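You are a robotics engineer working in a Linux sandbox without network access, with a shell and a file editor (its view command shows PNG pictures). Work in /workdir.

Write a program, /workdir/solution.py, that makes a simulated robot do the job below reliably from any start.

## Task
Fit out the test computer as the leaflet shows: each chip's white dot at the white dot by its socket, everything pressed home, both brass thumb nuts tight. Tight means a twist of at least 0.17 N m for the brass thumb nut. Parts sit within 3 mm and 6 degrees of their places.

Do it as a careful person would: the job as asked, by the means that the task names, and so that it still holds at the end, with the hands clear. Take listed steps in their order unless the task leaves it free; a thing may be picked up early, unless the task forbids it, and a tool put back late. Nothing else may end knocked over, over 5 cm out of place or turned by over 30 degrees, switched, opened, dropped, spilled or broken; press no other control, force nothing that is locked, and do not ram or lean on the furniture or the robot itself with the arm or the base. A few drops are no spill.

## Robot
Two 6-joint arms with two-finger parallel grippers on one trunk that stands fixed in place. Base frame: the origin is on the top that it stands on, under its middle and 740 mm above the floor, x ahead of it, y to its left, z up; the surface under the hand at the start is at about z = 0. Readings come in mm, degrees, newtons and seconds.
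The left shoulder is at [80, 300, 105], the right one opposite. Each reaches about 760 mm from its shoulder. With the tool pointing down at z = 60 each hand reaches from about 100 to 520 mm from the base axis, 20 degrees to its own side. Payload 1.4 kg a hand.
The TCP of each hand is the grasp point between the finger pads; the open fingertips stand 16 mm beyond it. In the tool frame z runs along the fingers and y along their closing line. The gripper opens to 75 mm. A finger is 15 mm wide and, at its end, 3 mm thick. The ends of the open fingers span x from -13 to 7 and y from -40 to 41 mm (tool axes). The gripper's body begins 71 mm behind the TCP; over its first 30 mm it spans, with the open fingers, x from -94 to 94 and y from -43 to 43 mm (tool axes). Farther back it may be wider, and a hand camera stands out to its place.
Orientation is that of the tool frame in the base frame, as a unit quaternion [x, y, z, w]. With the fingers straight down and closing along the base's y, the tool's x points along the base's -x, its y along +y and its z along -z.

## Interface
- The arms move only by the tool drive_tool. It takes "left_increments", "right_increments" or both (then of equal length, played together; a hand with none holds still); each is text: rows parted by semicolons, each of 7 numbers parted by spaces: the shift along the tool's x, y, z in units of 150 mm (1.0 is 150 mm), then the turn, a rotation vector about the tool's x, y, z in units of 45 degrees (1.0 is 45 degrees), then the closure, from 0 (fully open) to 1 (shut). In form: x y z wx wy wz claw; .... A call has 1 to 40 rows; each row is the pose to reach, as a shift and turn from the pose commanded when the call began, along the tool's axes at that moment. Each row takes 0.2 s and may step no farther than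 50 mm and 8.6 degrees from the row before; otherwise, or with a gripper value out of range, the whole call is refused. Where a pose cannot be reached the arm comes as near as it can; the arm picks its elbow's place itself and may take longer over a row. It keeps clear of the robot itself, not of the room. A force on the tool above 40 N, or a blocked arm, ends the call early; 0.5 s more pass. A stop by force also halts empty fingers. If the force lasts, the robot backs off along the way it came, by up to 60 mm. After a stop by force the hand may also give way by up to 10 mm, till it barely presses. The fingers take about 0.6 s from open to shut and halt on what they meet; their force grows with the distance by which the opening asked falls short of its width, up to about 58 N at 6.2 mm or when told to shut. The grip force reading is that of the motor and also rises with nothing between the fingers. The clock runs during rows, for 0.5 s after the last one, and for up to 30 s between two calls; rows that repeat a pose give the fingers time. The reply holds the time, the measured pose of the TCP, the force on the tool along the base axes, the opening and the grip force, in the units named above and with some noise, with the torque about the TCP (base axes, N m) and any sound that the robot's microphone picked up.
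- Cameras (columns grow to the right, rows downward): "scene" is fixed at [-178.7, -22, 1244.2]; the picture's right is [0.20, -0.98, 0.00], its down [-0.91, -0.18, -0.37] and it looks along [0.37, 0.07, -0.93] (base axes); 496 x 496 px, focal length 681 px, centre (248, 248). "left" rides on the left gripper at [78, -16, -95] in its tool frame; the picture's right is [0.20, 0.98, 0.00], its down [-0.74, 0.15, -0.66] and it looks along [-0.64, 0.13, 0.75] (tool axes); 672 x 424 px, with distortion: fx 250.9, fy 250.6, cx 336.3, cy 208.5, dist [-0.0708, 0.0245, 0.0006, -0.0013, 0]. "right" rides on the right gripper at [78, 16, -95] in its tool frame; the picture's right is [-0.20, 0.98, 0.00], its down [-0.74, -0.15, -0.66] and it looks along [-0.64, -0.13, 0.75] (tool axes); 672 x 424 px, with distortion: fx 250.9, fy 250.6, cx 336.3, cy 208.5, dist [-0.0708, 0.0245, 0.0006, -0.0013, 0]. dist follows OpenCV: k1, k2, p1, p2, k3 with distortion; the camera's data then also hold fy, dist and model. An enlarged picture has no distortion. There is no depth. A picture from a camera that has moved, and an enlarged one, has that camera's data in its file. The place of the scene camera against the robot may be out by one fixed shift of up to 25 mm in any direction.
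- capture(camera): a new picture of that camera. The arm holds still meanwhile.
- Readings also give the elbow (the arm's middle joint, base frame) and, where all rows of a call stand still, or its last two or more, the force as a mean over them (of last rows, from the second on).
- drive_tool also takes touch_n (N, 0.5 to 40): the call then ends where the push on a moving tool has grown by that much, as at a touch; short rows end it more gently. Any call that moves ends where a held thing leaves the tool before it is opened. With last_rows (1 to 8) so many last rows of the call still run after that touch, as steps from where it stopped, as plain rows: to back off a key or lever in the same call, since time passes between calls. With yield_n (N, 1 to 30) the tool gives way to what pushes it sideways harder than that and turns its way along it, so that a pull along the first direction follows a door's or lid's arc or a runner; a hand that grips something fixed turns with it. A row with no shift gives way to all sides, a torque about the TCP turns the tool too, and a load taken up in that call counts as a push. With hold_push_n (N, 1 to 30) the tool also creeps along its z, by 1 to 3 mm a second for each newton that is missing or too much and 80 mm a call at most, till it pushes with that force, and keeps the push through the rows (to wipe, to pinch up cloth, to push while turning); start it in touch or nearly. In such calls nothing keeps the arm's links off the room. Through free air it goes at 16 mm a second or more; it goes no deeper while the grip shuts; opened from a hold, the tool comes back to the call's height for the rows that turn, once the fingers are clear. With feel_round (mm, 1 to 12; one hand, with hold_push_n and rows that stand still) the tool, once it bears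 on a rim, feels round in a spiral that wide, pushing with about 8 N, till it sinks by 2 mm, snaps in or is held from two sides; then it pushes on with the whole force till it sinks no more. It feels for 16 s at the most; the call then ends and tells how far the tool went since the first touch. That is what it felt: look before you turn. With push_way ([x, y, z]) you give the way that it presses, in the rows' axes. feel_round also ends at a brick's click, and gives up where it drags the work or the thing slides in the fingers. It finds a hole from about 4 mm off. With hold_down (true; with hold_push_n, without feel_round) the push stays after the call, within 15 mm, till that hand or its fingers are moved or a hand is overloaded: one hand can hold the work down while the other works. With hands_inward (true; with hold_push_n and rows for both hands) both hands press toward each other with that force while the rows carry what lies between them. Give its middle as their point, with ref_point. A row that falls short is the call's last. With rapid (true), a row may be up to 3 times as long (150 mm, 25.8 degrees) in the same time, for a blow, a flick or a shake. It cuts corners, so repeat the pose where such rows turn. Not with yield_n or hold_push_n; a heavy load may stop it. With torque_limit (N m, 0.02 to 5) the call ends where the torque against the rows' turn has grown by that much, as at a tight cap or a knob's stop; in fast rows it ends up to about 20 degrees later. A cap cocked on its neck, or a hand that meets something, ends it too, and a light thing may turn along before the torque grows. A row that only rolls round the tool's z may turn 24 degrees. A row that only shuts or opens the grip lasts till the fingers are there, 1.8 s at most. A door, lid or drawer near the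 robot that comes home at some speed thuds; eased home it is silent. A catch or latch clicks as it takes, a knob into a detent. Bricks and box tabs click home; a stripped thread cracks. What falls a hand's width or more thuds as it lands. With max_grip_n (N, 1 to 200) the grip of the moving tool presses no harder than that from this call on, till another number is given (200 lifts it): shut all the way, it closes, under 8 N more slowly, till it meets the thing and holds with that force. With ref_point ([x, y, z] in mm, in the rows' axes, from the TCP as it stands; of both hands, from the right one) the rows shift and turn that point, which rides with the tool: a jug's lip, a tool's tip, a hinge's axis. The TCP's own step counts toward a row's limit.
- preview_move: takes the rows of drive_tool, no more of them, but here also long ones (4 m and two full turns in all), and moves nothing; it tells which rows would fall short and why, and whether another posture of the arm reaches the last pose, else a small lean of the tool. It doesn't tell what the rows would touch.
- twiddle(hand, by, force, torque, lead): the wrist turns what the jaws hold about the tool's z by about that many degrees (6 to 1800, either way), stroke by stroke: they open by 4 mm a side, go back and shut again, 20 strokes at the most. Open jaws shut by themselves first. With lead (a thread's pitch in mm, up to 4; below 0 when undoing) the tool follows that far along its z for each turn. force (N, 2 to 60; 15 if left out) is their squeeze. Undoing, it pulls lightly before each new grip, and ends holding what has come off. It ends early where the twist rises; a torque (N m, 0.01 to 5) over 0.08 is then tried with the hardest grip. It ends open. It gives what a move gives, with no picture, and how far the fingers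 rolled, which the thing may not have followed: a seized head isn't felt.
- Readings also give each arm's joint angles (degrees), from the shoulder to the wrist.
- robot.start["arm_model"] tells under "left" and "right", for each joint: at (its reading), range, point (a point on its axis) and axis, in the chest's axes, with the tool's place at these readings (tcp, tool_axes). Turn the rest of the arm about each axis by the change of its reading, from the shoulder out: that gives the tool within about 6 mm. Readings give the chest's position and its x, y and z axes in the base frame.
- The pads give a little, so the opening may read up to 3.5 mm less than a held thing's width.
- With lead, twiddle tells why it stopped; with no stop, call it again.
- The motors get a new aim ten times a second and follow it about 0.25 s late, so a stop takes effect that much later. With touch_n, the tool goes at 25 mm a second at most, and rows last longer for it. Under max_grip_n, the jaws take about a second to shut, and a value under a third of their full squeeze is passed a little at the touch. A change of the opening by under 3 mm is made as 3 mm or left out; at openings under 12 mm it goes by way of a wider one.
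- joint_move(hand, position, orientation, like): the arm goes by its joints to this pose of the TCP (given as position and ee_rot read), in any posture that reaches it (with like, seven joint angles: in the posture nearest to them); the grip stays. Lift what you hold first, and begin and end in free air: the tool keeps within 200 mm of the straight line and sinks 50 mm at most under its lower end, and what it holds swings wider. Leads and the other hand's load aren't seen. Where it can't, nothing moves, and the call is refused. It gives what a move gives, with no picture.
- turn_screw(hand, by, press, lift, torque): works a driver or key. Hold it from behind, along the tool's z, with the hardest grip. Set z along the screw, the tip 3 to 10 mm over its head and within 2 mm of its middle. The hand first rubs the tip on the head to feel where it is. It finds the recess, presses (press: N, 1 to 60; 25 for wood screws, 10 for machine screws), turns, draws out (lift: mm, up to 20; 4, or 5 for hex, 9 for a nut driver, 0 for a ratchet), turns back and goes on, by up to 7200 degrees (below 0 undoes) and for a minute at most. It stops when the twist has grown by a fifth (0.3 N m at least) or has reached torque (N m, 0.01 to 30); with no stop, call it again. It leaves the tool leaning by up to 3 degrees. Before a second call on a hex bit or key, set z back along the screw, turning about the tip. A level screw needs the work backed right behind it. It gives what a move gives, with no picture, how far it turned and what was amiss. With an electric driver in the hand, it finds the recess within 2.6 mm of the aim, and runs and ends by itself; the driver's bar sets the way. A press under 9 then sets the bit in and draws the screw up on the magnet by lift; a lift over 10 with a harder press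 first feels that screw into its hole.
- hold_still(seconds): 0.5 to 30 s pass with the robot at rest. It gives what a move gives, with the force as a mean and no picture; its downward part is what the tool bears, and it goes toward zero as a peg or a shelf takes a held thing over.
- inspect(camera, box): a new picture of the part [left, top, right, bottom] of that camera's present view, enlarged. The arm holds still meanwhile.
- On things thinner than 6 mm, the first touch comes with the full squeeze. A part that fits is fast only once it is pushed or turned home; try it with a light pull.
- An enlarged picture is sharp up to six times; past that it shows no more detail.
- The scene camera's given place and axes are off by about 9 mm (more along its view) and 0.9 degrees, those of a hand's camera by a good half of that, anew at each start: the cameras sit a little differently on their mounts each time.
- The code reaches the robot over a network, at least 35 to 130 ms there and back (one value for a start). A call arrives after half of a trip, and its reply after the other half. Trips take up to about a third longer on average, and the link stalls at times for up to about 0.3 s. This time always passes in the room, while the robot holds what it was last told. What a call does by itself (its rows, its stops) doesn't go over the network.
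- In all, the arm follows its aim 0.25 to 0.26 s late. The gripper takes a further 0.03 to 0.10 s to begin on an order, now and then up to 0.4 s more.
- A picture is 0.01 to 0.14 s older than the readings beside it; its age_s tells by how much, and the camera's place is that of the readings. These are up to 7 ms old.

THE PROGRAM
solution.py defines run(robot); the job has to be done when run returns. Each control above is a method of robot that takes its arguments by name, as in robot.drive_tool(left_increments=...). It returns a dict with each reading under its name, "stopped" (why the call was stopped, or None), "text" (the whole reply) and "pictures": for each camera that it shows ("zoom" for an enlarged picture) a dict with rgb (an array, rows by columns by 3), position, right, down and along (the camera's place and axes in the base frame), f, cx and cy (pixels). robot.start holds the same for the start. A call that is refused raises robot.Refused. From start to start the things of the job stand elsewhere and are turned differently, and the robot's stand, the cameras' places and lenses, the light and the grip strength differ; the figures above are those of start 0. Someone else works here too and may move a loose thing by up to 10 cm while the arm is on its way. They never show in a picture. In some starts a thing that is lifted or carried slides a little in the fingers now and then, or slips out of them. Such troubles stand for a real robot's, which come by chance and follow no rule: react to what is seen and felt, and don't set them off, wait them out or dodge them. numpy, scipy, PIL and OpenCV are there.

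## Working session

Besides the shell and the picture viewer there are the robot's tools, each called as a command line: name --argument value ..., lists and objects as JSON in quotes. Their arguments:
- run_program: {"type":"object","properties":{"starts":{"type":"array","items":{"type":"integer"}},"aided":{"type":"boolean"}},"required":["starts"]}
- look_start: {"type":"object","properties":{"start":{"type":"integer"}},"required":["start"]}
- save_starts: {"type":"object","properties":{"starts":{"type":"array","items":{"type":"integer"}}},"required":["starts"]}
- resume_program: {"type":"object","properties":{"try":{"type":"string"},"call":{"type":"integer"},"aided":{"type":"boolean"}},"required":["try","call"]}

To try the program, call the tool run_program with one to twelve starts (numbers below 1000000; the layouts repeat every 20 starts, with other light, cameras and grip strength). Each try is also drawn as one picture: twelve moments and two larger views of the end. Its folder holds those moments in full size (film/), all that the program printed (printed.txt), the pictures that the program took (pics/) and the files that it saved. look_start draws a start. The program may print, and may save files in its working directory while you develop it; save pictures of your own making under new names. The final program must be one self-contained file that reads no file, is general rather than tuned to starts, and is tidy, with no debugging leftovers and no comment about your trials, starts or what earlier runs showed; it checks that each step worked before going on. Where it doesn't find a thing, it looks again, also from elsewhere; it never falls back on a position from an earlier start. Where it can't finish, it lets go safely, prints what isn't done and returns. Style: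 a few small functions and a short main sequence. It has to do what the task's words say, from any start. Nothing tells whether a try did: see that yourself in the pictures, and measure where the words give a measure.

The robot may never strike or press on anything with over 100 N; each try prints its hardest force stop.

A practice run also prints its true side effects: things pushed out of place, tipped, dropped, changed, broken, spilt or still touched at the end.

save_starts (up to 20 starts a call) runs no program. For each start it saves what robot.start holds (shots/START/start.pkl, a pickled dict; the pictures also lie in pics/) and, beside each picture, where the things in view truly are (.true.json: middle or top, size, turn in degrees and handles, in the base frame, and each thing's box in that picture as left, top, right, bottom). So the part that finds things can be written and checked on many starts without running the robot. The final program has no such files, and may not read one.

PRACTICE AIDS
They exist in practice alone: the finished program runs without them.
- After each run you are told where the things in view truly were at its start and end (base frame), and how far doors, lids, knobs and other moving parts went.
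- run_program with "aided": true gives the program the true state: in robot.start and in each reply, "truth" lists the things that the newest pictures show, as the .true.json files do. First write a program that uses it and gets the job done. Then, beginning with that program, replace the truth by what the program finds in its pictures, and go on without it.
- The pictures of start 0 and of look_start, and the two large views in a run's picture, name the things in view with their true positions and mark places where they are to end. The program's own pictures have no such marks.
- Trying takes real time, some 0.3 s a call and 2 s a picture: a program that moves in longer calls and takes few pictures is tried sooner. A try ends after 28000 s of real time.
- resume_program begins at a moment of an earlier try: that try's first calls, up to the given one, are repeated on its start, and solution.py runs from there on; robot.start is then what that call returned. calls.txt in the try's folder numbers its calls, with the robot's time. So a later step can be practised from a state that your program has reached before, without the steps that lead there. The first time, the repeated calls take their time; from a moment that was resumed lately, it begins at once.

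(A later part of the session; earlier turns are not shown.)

```bash
cd /workdir && cat src/e_plan.py src/f_cell.py src/g_survey.py
```

```text
# ---------------------------------------------------------------- keeping clear

MARGINS = np.array([1, 4, 12, 42])
MAP_CORNER, MAP_SIZE = np.array([-300, -700]), (1100, 1700)
TUCKED = (-20, 85, 70)
PARKED = np.array([0, *TUCKED, 90, 0.0])
SHOWING, WATCHING = np.array([42, 15, 70, 80, 90, 0.0]), np.array([-45, -20, 85, 78, 90, 0.0])    # for the left arm to show, the right to watch
TIP_SKIN = {side: skin(finger(side)[:1], 2) for side in (-1, 1)}
FINGER_SKIN = {side: skin([(np.concatenate([corners for corners, _ in finger(side)[1:]]), BLACK)], 7) for side in (-1, 1)}
BODY_SKIN = skin(PALM + WRIST, 8)
# The left hand's core and one of its fingers, as the robot itself keeps them off its bases and arms.
CORE_SKIN = skin([box(71, -19, -117, -84, 27, 8, BLACK), box(-46, 0, -90, -74, 82, 63, BLACK)], 20)
JAW_SKIN = skin([box(-42, 8, -67, -51, 83, 15, BLACK), box(-18, 1.5, -27, -8, 32, 3, BLACK)], 20)


class Relief:
    """The height of whatever stands on the table, widened by each of the margins."""

    def __init__(self, things):
        solids = [carry(thing.pose, corners) for thing in things for corners in thing.shape.corners]
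        heights = np.zeros(MAP_SIZE, np.float32)
        for corners in sorted(solids, key=lambda corners: corners[:, 2].max()):
            outline = cv2.convexHull(np.rint(16 * (corners[:, :2] - MAP_CORNER)[:, ::-1]).astype(np.int32))
            cv2.fillConvexPoly(heights, outline, corners[:, 2].max(), shift=4)
        self.maps = np.array([cv2.dilate(heights, np.ones((2 * m - 1,) * 2, np.uint8)) + m - 1 for m in MARGINS])

    def intrusion(self, points, level):
        """How deep the deepest of each set of points lies within the margin of that level."""
        x, y = np.moveaxis(np.clip(np.rint(points[..., :2] - MAP_CORNER).astype(int), 0, np.subtract(MAP_SIZE, 1)), -1, 0)
        return np.maximum(self.maps[level, x, y] - points[..., 2], 0).max(-1)


def distance(points, a, b):
    """From the nearest of each set of points to the line from a to b."""
    share = np.clip(((points - a) * (b - a)).sum(-1) / ((b - a) ** 2).sum(-1), 0, 1)
    return norm(points - a - share[..., None] * (b - a), axis=-1).min(-1)


def placed(tools, points):
    return points @ tools[:, :3, :3].transpose(0, 2, 1) + tools[:, None, :3, 3]


def elbow_room(arm, joints, opening):
    """For each set of true joint angles: by how much the hand stays off the bases and its own upper arm, truly and as read."""
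    jaw, both = JAW_SKIN + (0, opening / 2, 0), np.r_[joints, joints - arm.offsets]
    hand = placed(arm.forward(both), np.r_[CORE_SKIN, jaw, jaw * (1, -1, 1)] * (1, np.sign(arm.foot.imag), 1))
    ground = arm.foot + 22 * np.exp(-1j * np.radians(both[:, :1]))
    shoulder = np.stack([ground.real, ground.imag, np.full(ground.shape, SHOULDER[1])], -1)
    room = [norm(np.maximum(abs(abs(hand) - (58, 300, 0)) - (39, 102, 61), 0), axis=2).min(1) - 7,
            norm(hand - shoulder, axis=2).min(1) - 54, distance(hand, shoulder, arm.links(both)[0][:, None]) - 38]
    return np.reshape(room, (6, -1)).min(0)


def intrusion(arm, joints, relief, opening, load=None, wide=False):
    """For each set of true joint angles: how deep hand, load or arm reach into the relief, or into the room
    that is kept round this arm and round the other one, which is parked. Fingertips and load count five times."""
    tools, (elbow, wrist, centre, motor) = arm.forward(joints), arm.links(joints)
    tips, rest = (np.concatenate([part[side] + (0, side * opening / 2, 0) for side in (-1, 1)]) for part in (TIP_SKIN, FINGER_SKIN))
    fine, hand = placed(tools, tips if load is None else np.r_[tips, load]), placed(tools, np.r_[rest, BODY_SKIN])
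    bones = np.stack([*np.linspace(elbow, wrist, 5), centre, motor], 1)
    depths = [5 * relief.intrusion(fine, np.where(wide, 2, 0)[..., None]), relief.intrusion(hand, np.where(wide, 2, 1)[..., None]),
              relief.intrusion(bones, 3), np.where(wide, 12, 1) - elbow_room(arm, joints, opening)]
    other = np.array([*[(arm.foot.real, arm.foot.imag, z) for z in (0, SHOULDER[1])], *arm.links(PARKED)[:3],
                      *carry(arm.forward(PARKED), [(40, 0, -100), (0, 0, 0)])]) * (1, -1, 1)
    for a, b in zip(other, other[1:]):
        depths += [78 - distance(hand[:, ::12], a, b), 120 - distance(bones, a, b)]
    return np.max(depths, 0)


def lifted(arm, tools, height):
    """Tool poses raised by this height; close to the arm's base they also draw away from it, between the fingers."""
    out, along = (tools[..., :3, 3] - (arm.foot.real, arm.foot.imag, 0)) * (1, 1, 0), np.cross(tools[..., :3, 1], (0, 0, 1))
    radius, moved = norm(out, axis=-1), np.array(tools)
    moved[..., :3, 3] += height * (along * ((along * out).sum(-1) / radius * np.clip((150 - radius) / 40, 0, 1))[..., None] + (0, 0, 1))
    return moved


def above(arm, joints, height):
    """The posture that lifts the tool by this height, as nearly as the joints allow."""
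    higher = arm.inverse(lifted(arm, arm.forward(joints), height))
    higher = np.where(np.isnan(higher).any(-1, keepdims=True), joints - (0, height / 8, 0, 0, 0, 0), higher)
    return np.clip(higher, arm.limits[:, 0] + arm.offsets + 2, arm.limits[:, 1] + arm.offsets - 2)


def detours(arm, joints):
    """Ways out from a posture, each a list of stops: straight up, then folded back, swung aside or tucked in high."""
    ways = []
    for higher in [joints] + [above(arm, joints, height) for height in (25, 60, 110)]:
        ways += [[higher], [higher, higher - (0, 12, 0, 0, 0, 0)], [higher, np.r_[joints[0], TUCKED, joints[4:]]]]
    aside = [[higher, higher + (swing, 0, 0, 0, 0, 0), np.r_[joints[0] + swing, TUCKED, joints[4:]]] for swing in (-25, 25)]
    return ways + aside + [[higher, np.r_[joints[0], TUCKED, 90, 0]]]


def route(arm, goal, relief, load=None):
    """Stops, as true joint angles, on a clear way to the goal."""
    start, opening = arm.joints + arm.offsets, max(arm.width, arm.opening)
    ends = arm.forward(np.array([start, goal]))[:, :3, 3]

    @functools.cache
    def fault(a, b):
        joints = np.linspace(a, b, int(abs(np.subtract(b, a) * (1, 1, 1, 0.6, 0.5, 0.4)).max() / 1.5) + 2)
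        away = norm(arm.forward(joints)[:, None, :3, 3] - ends, axis=2).min(1)
        near = np.minimum(intrusion(arm, joints, relief, opening, load, away > 45), 4)[away > 6].sum()
        return near and near / 20 + np.minimum(intrusion(arm, joints, relief, opening, load), 4)[away > 6].sum()

    ways = [[start, *out, *back[::-1], goal] for out in detours(arm, start) for back in detours(arm, goal)]
    least, best = 8 + 8 * min(intrusion(arm, start[None], relief, arm.width, load)[0], 4), None
    for way in sorted(ways, key=lambda way: abs(np.diff(way, axis=0))[:, :4].max(1).sum()):
        legs = [(tuple(a), tuple(b)) for a, b in zip(way, way[1:]) if abs(b - a).max() > 1e-6]
        if all(total < least for total in itertools.accumulate(fault(*leg) for leg in legs)):
            least, best = sum(fault(*leg) for leg in legs), [np.array(b) for _, b in legs]
            if least == 0:
                break
    if best is None:
        raise Trouble("there is no clear way")
    return best or [goal]


def viewpoints(arm, target, distances, relief):
    """True joint angles from which the camera sees the target above the fingers, and how steeply it then looks."""
    sight = arm.mount[:3, :3] @ (0, -0.25, 1)
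    sight /= norm(sight)
    tools, steepness = [], []
    for bearing, dip, bank, distance in itertools.product(range(0, 360, 20), (40, 55, 70, 85), (-20, 0, 20), distances):
        tool = flat(0, 0, 0, bearing) @ pose(turn=(bank, 0, 0)) @ pose(turn=(0, 180 + dip - 63, 0))
        tool[:3, 3] = target - tool[:3, :3] @ (arm.mount[:3, 3] + distance * sight)
        tools.append(tool)
        steepness.append(-tool[2, :3] @ sight)
    joints = arm.inverse(np.array(tools))
    rows = np.flatnonzero(arm.slack(joints) > 4)
    rows = rows[intrusion(arm, joints[rows], relief, OPENING, wide=True) == 0] if len(rows) else rows
    return joints[rows], np.array(steepness)[rows]


# ---------------------------------------------------------------- the cell

def corners_of(thing, margin=0.0):
    low, high = thing.shape.bounds[:, 0].min(0) - margin, thing.shape.bounds[:, 1].max(0) + margin
    return carry(thing.pose, list(itertools.product(*zip(low, high))))


def within(part, thing, margin):
    """Which points of the part lie in the box round the thing, widened by this margin."""
    points, bounds = carry(inv(thing.pose) @ part.pose, part.kind.skin), thing.shape.bounds
    return np.all((points > bounds[:, 0].min(0) - margin) & (points < bounds[:, 1].max(0) + margin), axis=1)


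def table_tint(picture, board):
    """The colour cast of a picture, from the table round the board."""
    around = [(u, v, 0) for u in range(-380, 381, 20) for v in range(-300, 191, 20) if abs(u) > 135 or abs(v) > 115]
    pixels = picture.pixels(carry(board, around))
    colours = picture.sample(pixels[None])[0][picture.holds(pixels)]
    like = likeness(colours, TABLE)
    tint = np.median(np.exp(colours[like >= np.median(like)]) - DARK, axis=0) / TABLE[:3]
    return tint / tint.mean()


def find_board(picture, others, middle, span, doubt):
    """The board's pose as this picture has it, and the score of that."""
    best = 0.0, None
    for _, place in itertools.islice(spot(picture, BOARD, flat(*middle, 0, -90), span, 4, 30), 3):
        found = fit(picture, [Thing(BOARD, place)], others, doubt, tries=10, enough=0.65)
        best = max(best, (found.score, found.motion @ place), key=lambda pair: pair[0])
        if best[0] > 0.6:
            break
    return best


class Cell:
    """The two arms and all that is known of the things on the table."""

    def __init__(self, robot):
        self.robot, self.arms = robot, [Arm(robot, side) for side in ("left", "right")]
        self.board, self.holders, self.parts, self.sightings = Thing(BOARD, None), [], [], []
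        self.searched, self.active, self.setbacks, self.chance = set(), self.arms[0], 0, np.random.default_rng(0)
        self.scene, self.bound_for, self.misses = Picture(robot.start["pictures"]["scene"]), None, []

    def things(self, *without):
        return [thing for thing in [self.board, *self.holders, *self.parts] if thing.pose is not None and thing not in without]

    def relief(self, *without):
        """What the arms have to keep clear of, with room for tray and rack as long as they have not been found."""
        fixed = [Thing(ROOM, self.board.pose), Thing(STANDS, np.eye(4))] + [Thing(CLUTTER, self.board.pose)] * (len(self.holders) < 2)
        return Relief(self.things(self.active.held, *without) + fixed)

    def shift(self, thing, motion):
        """Moves a thing on the table, with the parts that are in it, by the level share of this motion."""
        moved = motion @ thing.pose
        motion = flat(*moved[:2, 3], thing.pose[2, 3], heading(motion[:, 0])) @ pose(-thing.pose[:3, 3])
        for part in self.contents(thing):
            part.pose, part.seen_from = motion @ part.pose, None if part.seen_from is None else carry(motion, part.seen_from)
        thing.pose = motion @ thing.pose
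        return motion

    def contents(self, thing):
        """The parts that stand in a thing, or lie on or against it."""
        return [part for part in self.parts if part.holder is thing or (
            part.holder is None and part is not thing and part.in_hand is None and within(part, thing, 4).any())]

    def travel(self, arm, joints):
        load = None if arm.held is None else carry(arm.held.in_hand, arm.held.kind.skin)
        stops = route(arm, reachable(joints), self.relief(), load)
        arm.drift = np.eye(4)
        if not arm.drive(arm.sweep([stop - arm.offsets for stop in stops])) or norm(gap(arm.tool, arm.forward(joints))[:3]) > 25:
            raise Trouble("the arm was stopped on its way")

    def try_travel(self, arm, joints):
        with contextlib.suppress(Trouble):
            self.travel(arm, joints)
            return True
        return False

    def look_elsewhere(self, arm, point, distances=(200, 260)):
        """Takes the camera to some other place nearby from which it sees this point."""
        joints, steepness = viewpoints(arm, point, distances, self.relief())
        order = np.argsort(norm(joints - arm.joints, axis=1) / 100 - steepness + self.chance.random(len(joints)))
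        any(self.try_travel(arm, joints[k]) for k in order[:3])

    def other(self, arm):
        return self.arms[arm is self.arms[0]]

    def take_up(self, arm):
        """Gets the other arm out of this one's way."""
        self.park(self.other(arm))
        self.active = arm

    def park(self, arm):
        if abs(arm.joints + arm.offsets - PARKED).max() > 6:
            self.travel(arm, PARKED)

    def calibrate(self, arm):
        """Looks at the board and the fingers in many postures, and solves for joint offsets and camera mount."""
        self.take_up(arm)
        targets = carry(self.board.pose, [(u, v, PCB) for u, v in ((0, 0), (-60, -30), (60, -30), (40, 40))])
        relief = self.relief()
        views = [viewpoints(arm, target, (190, 250, 330), relief)[0] for target in targets]
        choices, taken, seen = np.concatenate(views), [], 0
        cameras = arm.forward(choices) @ arm.mount
        merit = cameras[:, 2, 3] - 2 * norm(np.cross(cameras[:, :3, 3] - targets[0], cameras[:, :3, :3] @ (0, -0.3, 0.95)), axis=1)
        for _ in range(20):
            taken.append(choices[merit.argmax()])
            merit = norm((choices[:, None] - taken) * (1.5, 1, 1, 1, 1.5, 0.5), axis=2).min(1)
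            if not self.try_travel(arm, taken[-1]):
                continue
            if seen < 4:
                arm.grip((OPENING, 45, 20, 60)[seen])
            if self.sight_board(arm, seen):
                seen += 1
                if seen <= 4:
                    self.sight_fingers(arm)
            if seen >= 9:
                arm.calibrated = True
                return
        raise Trouble(f"the {arm.side} camera does not find the board")

    def sight_board(self, arm, seen):
        picture = arm.look(corners_of(self.board, 10 if seen else 150))
        others = arm.hand(picture) + self.things(self.board)
        if seen:
            doubt = (8, 8, 8, 2, 2, 2) if seen < 4 else (3, 3, 3, 0.8, 0.8, 0.8)
            place = self.board.pose
        else:
            doubt, (_, place) = (3, 3, 3, 1, 1, 1), find_board(picture, others, self.board.pose[:2, 3], 220, (8, 8, 8, 2.5, 2.5, 4))
            if place is None:
                return False
        found = fit(picture, [Thing(BOARD, place)], others, doubt, picture.pose, tries=12, enough=0.65)
        if found.score < 0.5 or found.count < 80:
            return False
        if not seen:
            arm.tint = table_tint(picture, found.motion @ place)
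        self.add_sighting(arm, picture, found, place, (0.7, 0.7, 0.7, 0.2, 0.2, 0.2))
        return True

    def sight_fingers(self, arm):
        picture = arm.look(carry(arm.tool, list(itertools.product((7,), (-50, 50), (20, -35)))))
        *fingers, palm = arm.hand(picture)
        found = fit(picture, fingers, [palm] + self.things(), (4, 4, 4, 0.4, 0.4, 0.4), picture.pose, tries=10)
        if found.score > 0.55:
            self.add_sighting(arm, picture, found, palm.pose, (0.1, 0.1, 0.3, 0.02, 0.02, 0.1), False)

    def add_sighting(self, arm, picture, found, place, noise, of_board=True):
        spread = inv(found.weight + 1e-3 * np.eye(6)) + np.diag(np.square(noise))
        seen = inv(picture.pose) @ found.motion @ place
        self.sightings.append((arm, arm.joints, picture.given, inv(seen), np.linalg.cholesky(inv(spread)).T, of_board))
        self.solve()

    def solve(self):
        """The joint offsets, camera mounts and board pose that suit all sightings best."""
        def misses(values):
            rows = [values[:24] / np.tile([2] * 6 + [4] * 3 + [0.5] * 3, 2)]
            for arm, own in zip(self.arms, values[:24].reshape(2, 12)):
                arm.offsets, arm.camera_error = own[:6], pose(own[6:9], own[9:])
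            self.board.pose = flat(*values[24:26], 0, values[26])
            for arm, joints, given, seen, weight, of_board in self.sightings:
                read, true = arm.forward(np.array([joints, joints + arm.offsets]))
                expected = inv(true @ inv(read) @ given @ arm.camera_error) @ self.board.pose if of_board else inv(arm.mount)
                rows.append(weight @ gap(np.eye(4), expected @ seen))
            return np.concatenate(rows)

        now = [np.r_[arm.offsets, gap(np.eye(4), arm.camera_error)] for arm in self.arms]
        start = np.r_[now[0], now[1], self.board.pose[:2, 3], heading(self.board.pose[:, 0])]
        misses(least_squares(misses, start, loss="soft_l1", f_scale=2, ftol=1e-4, max_nfev=12).x)


# ---------------------------------------------------------------- finding things

AREA = np.array([(u, v, 0) for u in range(-385, 386, 35) for v in range(-370, 191, 35)])
LOOKOUTS = np.array([(swing, *bend, pitch, yaw, roll) for swing, bend, pitch, yaw, roll in itertools.product(
    range(-140, 141, 20), ((-20, 85), (-15, 120), (0, 90), (15, 90), (25, 60), (35, 60)), (35, 60, 83), (70, 90, 110), (-100, -50, 0, 50, 100))])


def fitted_as(part):
    return FUSE if part.kind is LYING_FUSE else part.kind


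def missing(cell):
    """The holders and kinds of parts that are yet to be found."""
    wanted = Counter(kind for kind, _ in SEATS) - Counter(map(fitted_as, cell.parts))
    return [shape for shape in (TRAY, RACK) if all(holder.shape is not shape for holder in cell.holders)] + list(wanted.elements())


def in_view(arm, cameras, points):
    """For each camera pose and point, from 0 to 1: how well the point shows past the fingers."""
    offsets = points - cameras[:, None, :3, 3]
    x, y, z = np.moveaxis(offsets @ cameras[:, :3, :3], -1, 0)
    distance, (wide, high) = norm(offsets, axis=2), arm.lens.centre / arm.lens.f * 0.9
    shown = (abs(x) < wide * z) & (abs(y) < high * z) & ((y < -0.15 * z) | (abs(x) > 0.8 * z))
    return shown * np.clip((520 - distance) / 120, 0, 1) * np.clip(-offsets[..., 2] / distance / 0.2 - 2.8, 0, 1)


def resting(relief, part, eye):
    """The poses along the line of sight in which a part would rest on what is there, the nearest to this one first."""
    ray = part.pose[:3, 3] - eye
    shifts = np.outer(np.arange(-25, 25, 0.25), ray / -ray[2])
    sunk = np.r_[False, relief.intrusion(carry(part.pose, part.kind.skin) + shifts[1:, None], 0) > 0.3, True]
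    return [pose(shift) @ part.pose for shift in sorted(shifts[np.diff(sunk.astype(int)) > 0], key=norm)]


def alone(relief, part):
    """Whether a part lies on the table, with nothing beside it that it could lean on."""
    return part.pose[2, 3] < 1 and relief.intrusion(carry(raised(part.pose, -part.pose[2, 3]), part.kind.skin), 1) <= MARGINS[1] + 2


def admit(cell, part):
    """Adds a part to the known ones, if such a one is missing and there is room for it."""
    if fitted_as(part) in missing(cell) and all(within(part, other, (0.5, 0.5, -1)).mean() < 0.1 for other in cell.parts):
        log("FOUND", part.kind.name, "stock" if part.holder else "loose", gap(np.eye(4), inv(part.holder.pose) @ part.pose if part.holder else part.pose))
        cell.parts.append(part)


def middle_of(kind):
    return pose(kind.shape.bounds[0].mean(0))


def fit_holder(cell, arm, holder, doubt):
    picture = arm.look(corners_of(holder, 3 * doubt))
    found = fit(picture, [holder, Thing(COVER[holder.shape], holder.pose)], arm.hand(picture) + cell.things(holder),
                (doubt, doubt, 0.5, 0.3, 0.3, doubt * 0.6), tries=10, enough=0.8)
    return picture, found


def find_holder(cell, arm, holder, least):
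    _, found = fit_holder(cell, arm, holder, 7)
    if found.score > least and found.count > 150:
        cell.shift(holder, found.motion)
        cell.holders.append(holder)


def find_stock(cell, arm, holder, least):
    """Looks for the missing parts in the places that this holder has for them."""
    picture, found = fit_holder(cell, arm, holder, 3)
    if found.score < 0.65 or found.count < 100:
        return
    picture.pose = cell.shift(holder, found.motion) @ inv(found.motion) @ picture.pose
    others, wanted = arm.hand(picture) + cell.things(), missing(cell)
    guesses = [Part(kind, holder.pose @ place, holder) for kind, place in STOCK[holder.shape] if kind in wanted]
    fits = [(fit(picture, [part], others, PLAY[holder.shape]), part) for part in guesses]
    for found, part in sorted(fits, key=lambda pair: -pair[0].score):
        part.pose = found.motion @ part.pose
        if found.score > least and found.count > 40 and right_colour(picture, part, arm.hand(picture) + cell.things()):
            log("score", part.kind.name, found.score, found.count)
            admit(cell, part)


def fit_loose(cell, arm, picture, part, guesses):
    """Gives the part the pose that fits best, from guesses with their doubt and its frame, either way round.

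    Tells the score, and by how much the other way round falls short of it."""
    others, middle, ways = arm.hand(picture) + cell.things(part), middle_of(part.kind), []
    for turn in (0, 180) if part.kind in (LYING_FUSE, *CHIPS) else (0,):
        fits = []
        for guess, doubt, frame in guesses:
            guess = guess @ middle @ flat(0, 0, 0, turn) @ inv(middle)
            found = fit(picture, [Thing(part.shape, guess)], others, doubt, frame, 8, 0.85)
            fits.append((found.score * (found.count > 25), found.motion @ guess))
        ways.append(max(fits, key=lambda pair: pair[0]))
    score, part.pose = max(ways, key=lambda pair: pair[0])
    log("score", part.kind.name, [round(way[0], 2) for way in ways], gap(np.eye(4), part.pose))
    return score * right_colour(picture, part, others), abs(score - (min(way[0] for way in ways) if ways[1:] else 0))


def in_full_view(arm, picture, part):
    pixels = picture.pixels(carry(part.pose, part.kind.skin))
    return np.mean(picture.holds(pixels) & (cast(picture, pixels, arm.hand(picture))[2] < 0)) > 0.85


def find_loose(cell, arm, part, least):
    """Looks closely at a place where a part may lie: flat on the table, else on or against another thing."""
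    picture, relief, middle = arm.look(corners_of(part, 15)), Relief(cell.things()), middle_of(part.kind)
    span, part.seen_from = 0.6 * np.ptp(part.kind.skin, axis=0).max() + 15, picture.pose[:3, 3]
    _, part.pose = next(spot(picture, part.shape, part.pose @ flat(*middle[:2, 3]), span, 0.7), (0, part.pose))
    if in_full_view(arm, picture, part):
        guesses = [(guess, (3, 3, 3, *[0.5 if alone(relief, Part(part.kind, guess)) else 12] * 2, 6), guess @ middle)
                   for guess in resting(relief, part, part.seen_from)[:3]]
        if fit_loose(cell, arm, picture, part, guesses)[0] > least - 0.2:
            part.pose = resting(relief, part, part.seen_from)[0]
            admit(cell, part)


def parallax(part, eyes):
    """The sine of the angle between the first line of sight to a part and those from these places."""
    first, rays = part.seen_from - part.pose[:3, 3], eyes - part.pose[:3, 3]
    return norm(np.cross(first, rays), axis=-1) / norm(first) / norm(rays, axis=-1)


def confirm(cell, arm, part, least):
    """A second look at a loose part, from elsewhere, tells how far off along the first line of sight it lies."""
    picture, middle = arm.look(corners_of(part, 15)), part.pose @ middle_of(part.kind)
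    if not in_full_view(arm, picture, part):
        return
    frame = pose(middle[:3, 3], Rotation.align_vectors([part.seen_from - middle[:3, 3]], [(0, 0, 1)])[0].as_rotvec(degrees=True))
    relief = Relief(cell.things(part))
    level = alone(relief, part)
    guess = (part.pose, (4, 4, 2, 0.5, 0.5, 4), middle) if level else (part.pose, (1.5, 1.5, 7, 8, 8, 8), frame)
    score, lead = fit_loose(cell, arm, picture, part, [guess])
    if score < least - 0.25:
        log("DROPPED", part.kind.name)
        cell.parts.remove(part)
        return
    rest = resting(relief, part, picture.pose[:3, 3])[0]
    part.pose = rest if level or part.pose[2, 3] - rest[2, 3] < 2.5 else part.pose
    part.seen_from = None if lead > 0.1 else picture.pose[:3, 3]
    log("CONFIRMED", part.kind.name, level, gap(np.eye(4), part.pose))


def candidates(cell, arm, picture, shape, turn):
    """Likely places on the table that no known thing accounts for."""
    screens = arm.hand(picture) + [Thing(ROOM, cell.board.pose), Thing(STANDS, np.eye(4))]
    for score, place in itertools.islice(spot(picture, shape, cell.board.pose @ flat(0, -90), 480, 2, turn), 30):
        middle = carry(place, shape.bounds[0].mean(0))
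        near = norm(carry(cell.board.pose, AREA) - middle, axis=1).min() < 35 and norm(middle - picture.pose[:3, 3]) < 520
        _, paint, (seen,) = cast(picture, picture.pixels(middle[None]), screens + cell.things())
        on_top = seen >= len(screens) and score > 0.3 and likeness(np.log(paint[0, :3] + DARK), shape.paints[0]) < 0.3
        if score > 0.15 and near and (seen < 0 or on_top):
            log("candidate", score, middle, seen)
            yield place


def unsure(cell):
    return [part for part in cell.parts if part.seen_from is not None]


def lacking(cell):
    """The known holders that may hold a missing part."""
    return [holder for holder in cell.holders if any(kind in missing(cell) for kind, _ in STOCK[holder.shape])]


def search(cell, arm, least):
    """Looks for all that is missing in the present view; a fit has to have about the least score."""
    picture = arm.true_view(arm.robot.inspect(camera=arm.side, box=[0, 0, *map(int, arm.lens.size)])["pictures"]["zoom"])
    found = fit(picture, [cell.board], arm.hand(picture) + cell.things(cell.board), (2, 2, 2, 0.7, 0.7, 0.7), picture.pose, 4)
    if found.score > 0.5 and found.count > 60:
        arm.drift, picture.pose = inv(found.motion) @ arm.drift, inv(found.motion) @ picture.pose
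    for shape in (RACK, TRAY):
        for place in itertools.islice(candidates(cell, arm, picture, shape, 45), 3 * (shape in missing(cell))):
            if shape in missing(cell):
                find_holder(cell, arm, Thing(shape, place), least)
    for holder in cell.holders:
        shown = in_view(arm, picture.pose[None], carry(holder.pose, holder.shape.points[::20])).mean()
        if shown > 0.3:
            find_stock(cell, arm, holder, least)
        if shown > 0.7:
            cell.searched.add(holder.shape)
    for part in unsure(cell):
        if in_view(arm, picture.pose[None], part.pose[None, :3, 3]) > 0.7 and parallax(part, picture.pose[:3, 3]) > 0.3:
            confirm(cell, arm, part, least)
    for kind in (BAR, SINK, NUT, FUSE, *CHIPS * (TRAY in cell.searched)):
        loose = LYING_FUSE if kind is FUSE else kind
        for place in itertools.islice(candidates(cell, arm, picture, loose.shape, 90), 3 * (kind in missing(cell))):
            if kind in missing(cell):
                find_loose(cell, arm, Part(loose, place), least)


def survey(cell, enough, around):
    """Looks over the table from one place after another, first around this point, till enough() holds."""
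    points = carry(cell.board.pose, AREA)
    need = 0.1 + np.exp(-(norm(points - around, axis=1) / 250) ** 2)
    lookouts = list(itertools.product(cell.arms, LOOKOUTS))
    cameras = np.concatenate([arm.forward(LOOKOUTS) @ arm.mount for arm in cell.arms])
    views, eyes, fresh = in_view(cell.arms[0], cameras, points), cameras[:, :3, 3], np.ones(len(cameras))
    for count in range(20):
        if enough() and not unsure(cell):
            return
        focus = sum(0.8 ** count * (norm(points - holder.pose[:3, 3], axis=1) < 100) for holder in lacking(cell))
        merit = views @ (need + focus) * (not enough())
        for part in unsure(cell):
            shown = in_view(cell.arms[0], cameras, corners_of(part, 15)).min(1) * np.clip(parallax(part, eyes) / 0.15 - 2, 0, 1)
            merit += shown * 2000 / norm(eyes - part.pose[:3, 3], axis=1)
        merit *= fresh * np.repeat((1, 0.7) if cell.active.side == "right" else (1, 0.4), len(LOOKOUTS))
        relief = cell.relief()
        best = next(k for k in np.argsort(-merit) if intrusion(lookouts[k][0], lookouts[k][1][None], relief, OPENING, wide=True)[0] == 0)
        arm, joints = lookouts[best]
        fresh *= 1 - np.exp(-(norm(eyes - eyes[best], axis=1) / 30) ** 2)
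        cell.take_up(arm)
        if cell.try_travel(arm, joints):
            log("LOOKOUT", arm.side, joints)
            search(cell, arm, max(0.8 - 0.02 * count, 0.6))
            need *= 1 - 0.75 * views[best]


def look_for(cell, gone, around):
    """Forgets where a thing was, with all that was in it, and finds whatever is missing."""
    cell.parts = [part for part in cell.parts if gone is None or gone not in (part, part.holder)]
    cell.holders = [holder for holder in cell.holders if holder is not gone]
    survey(cell, lambda: not missing(cell), around)
```

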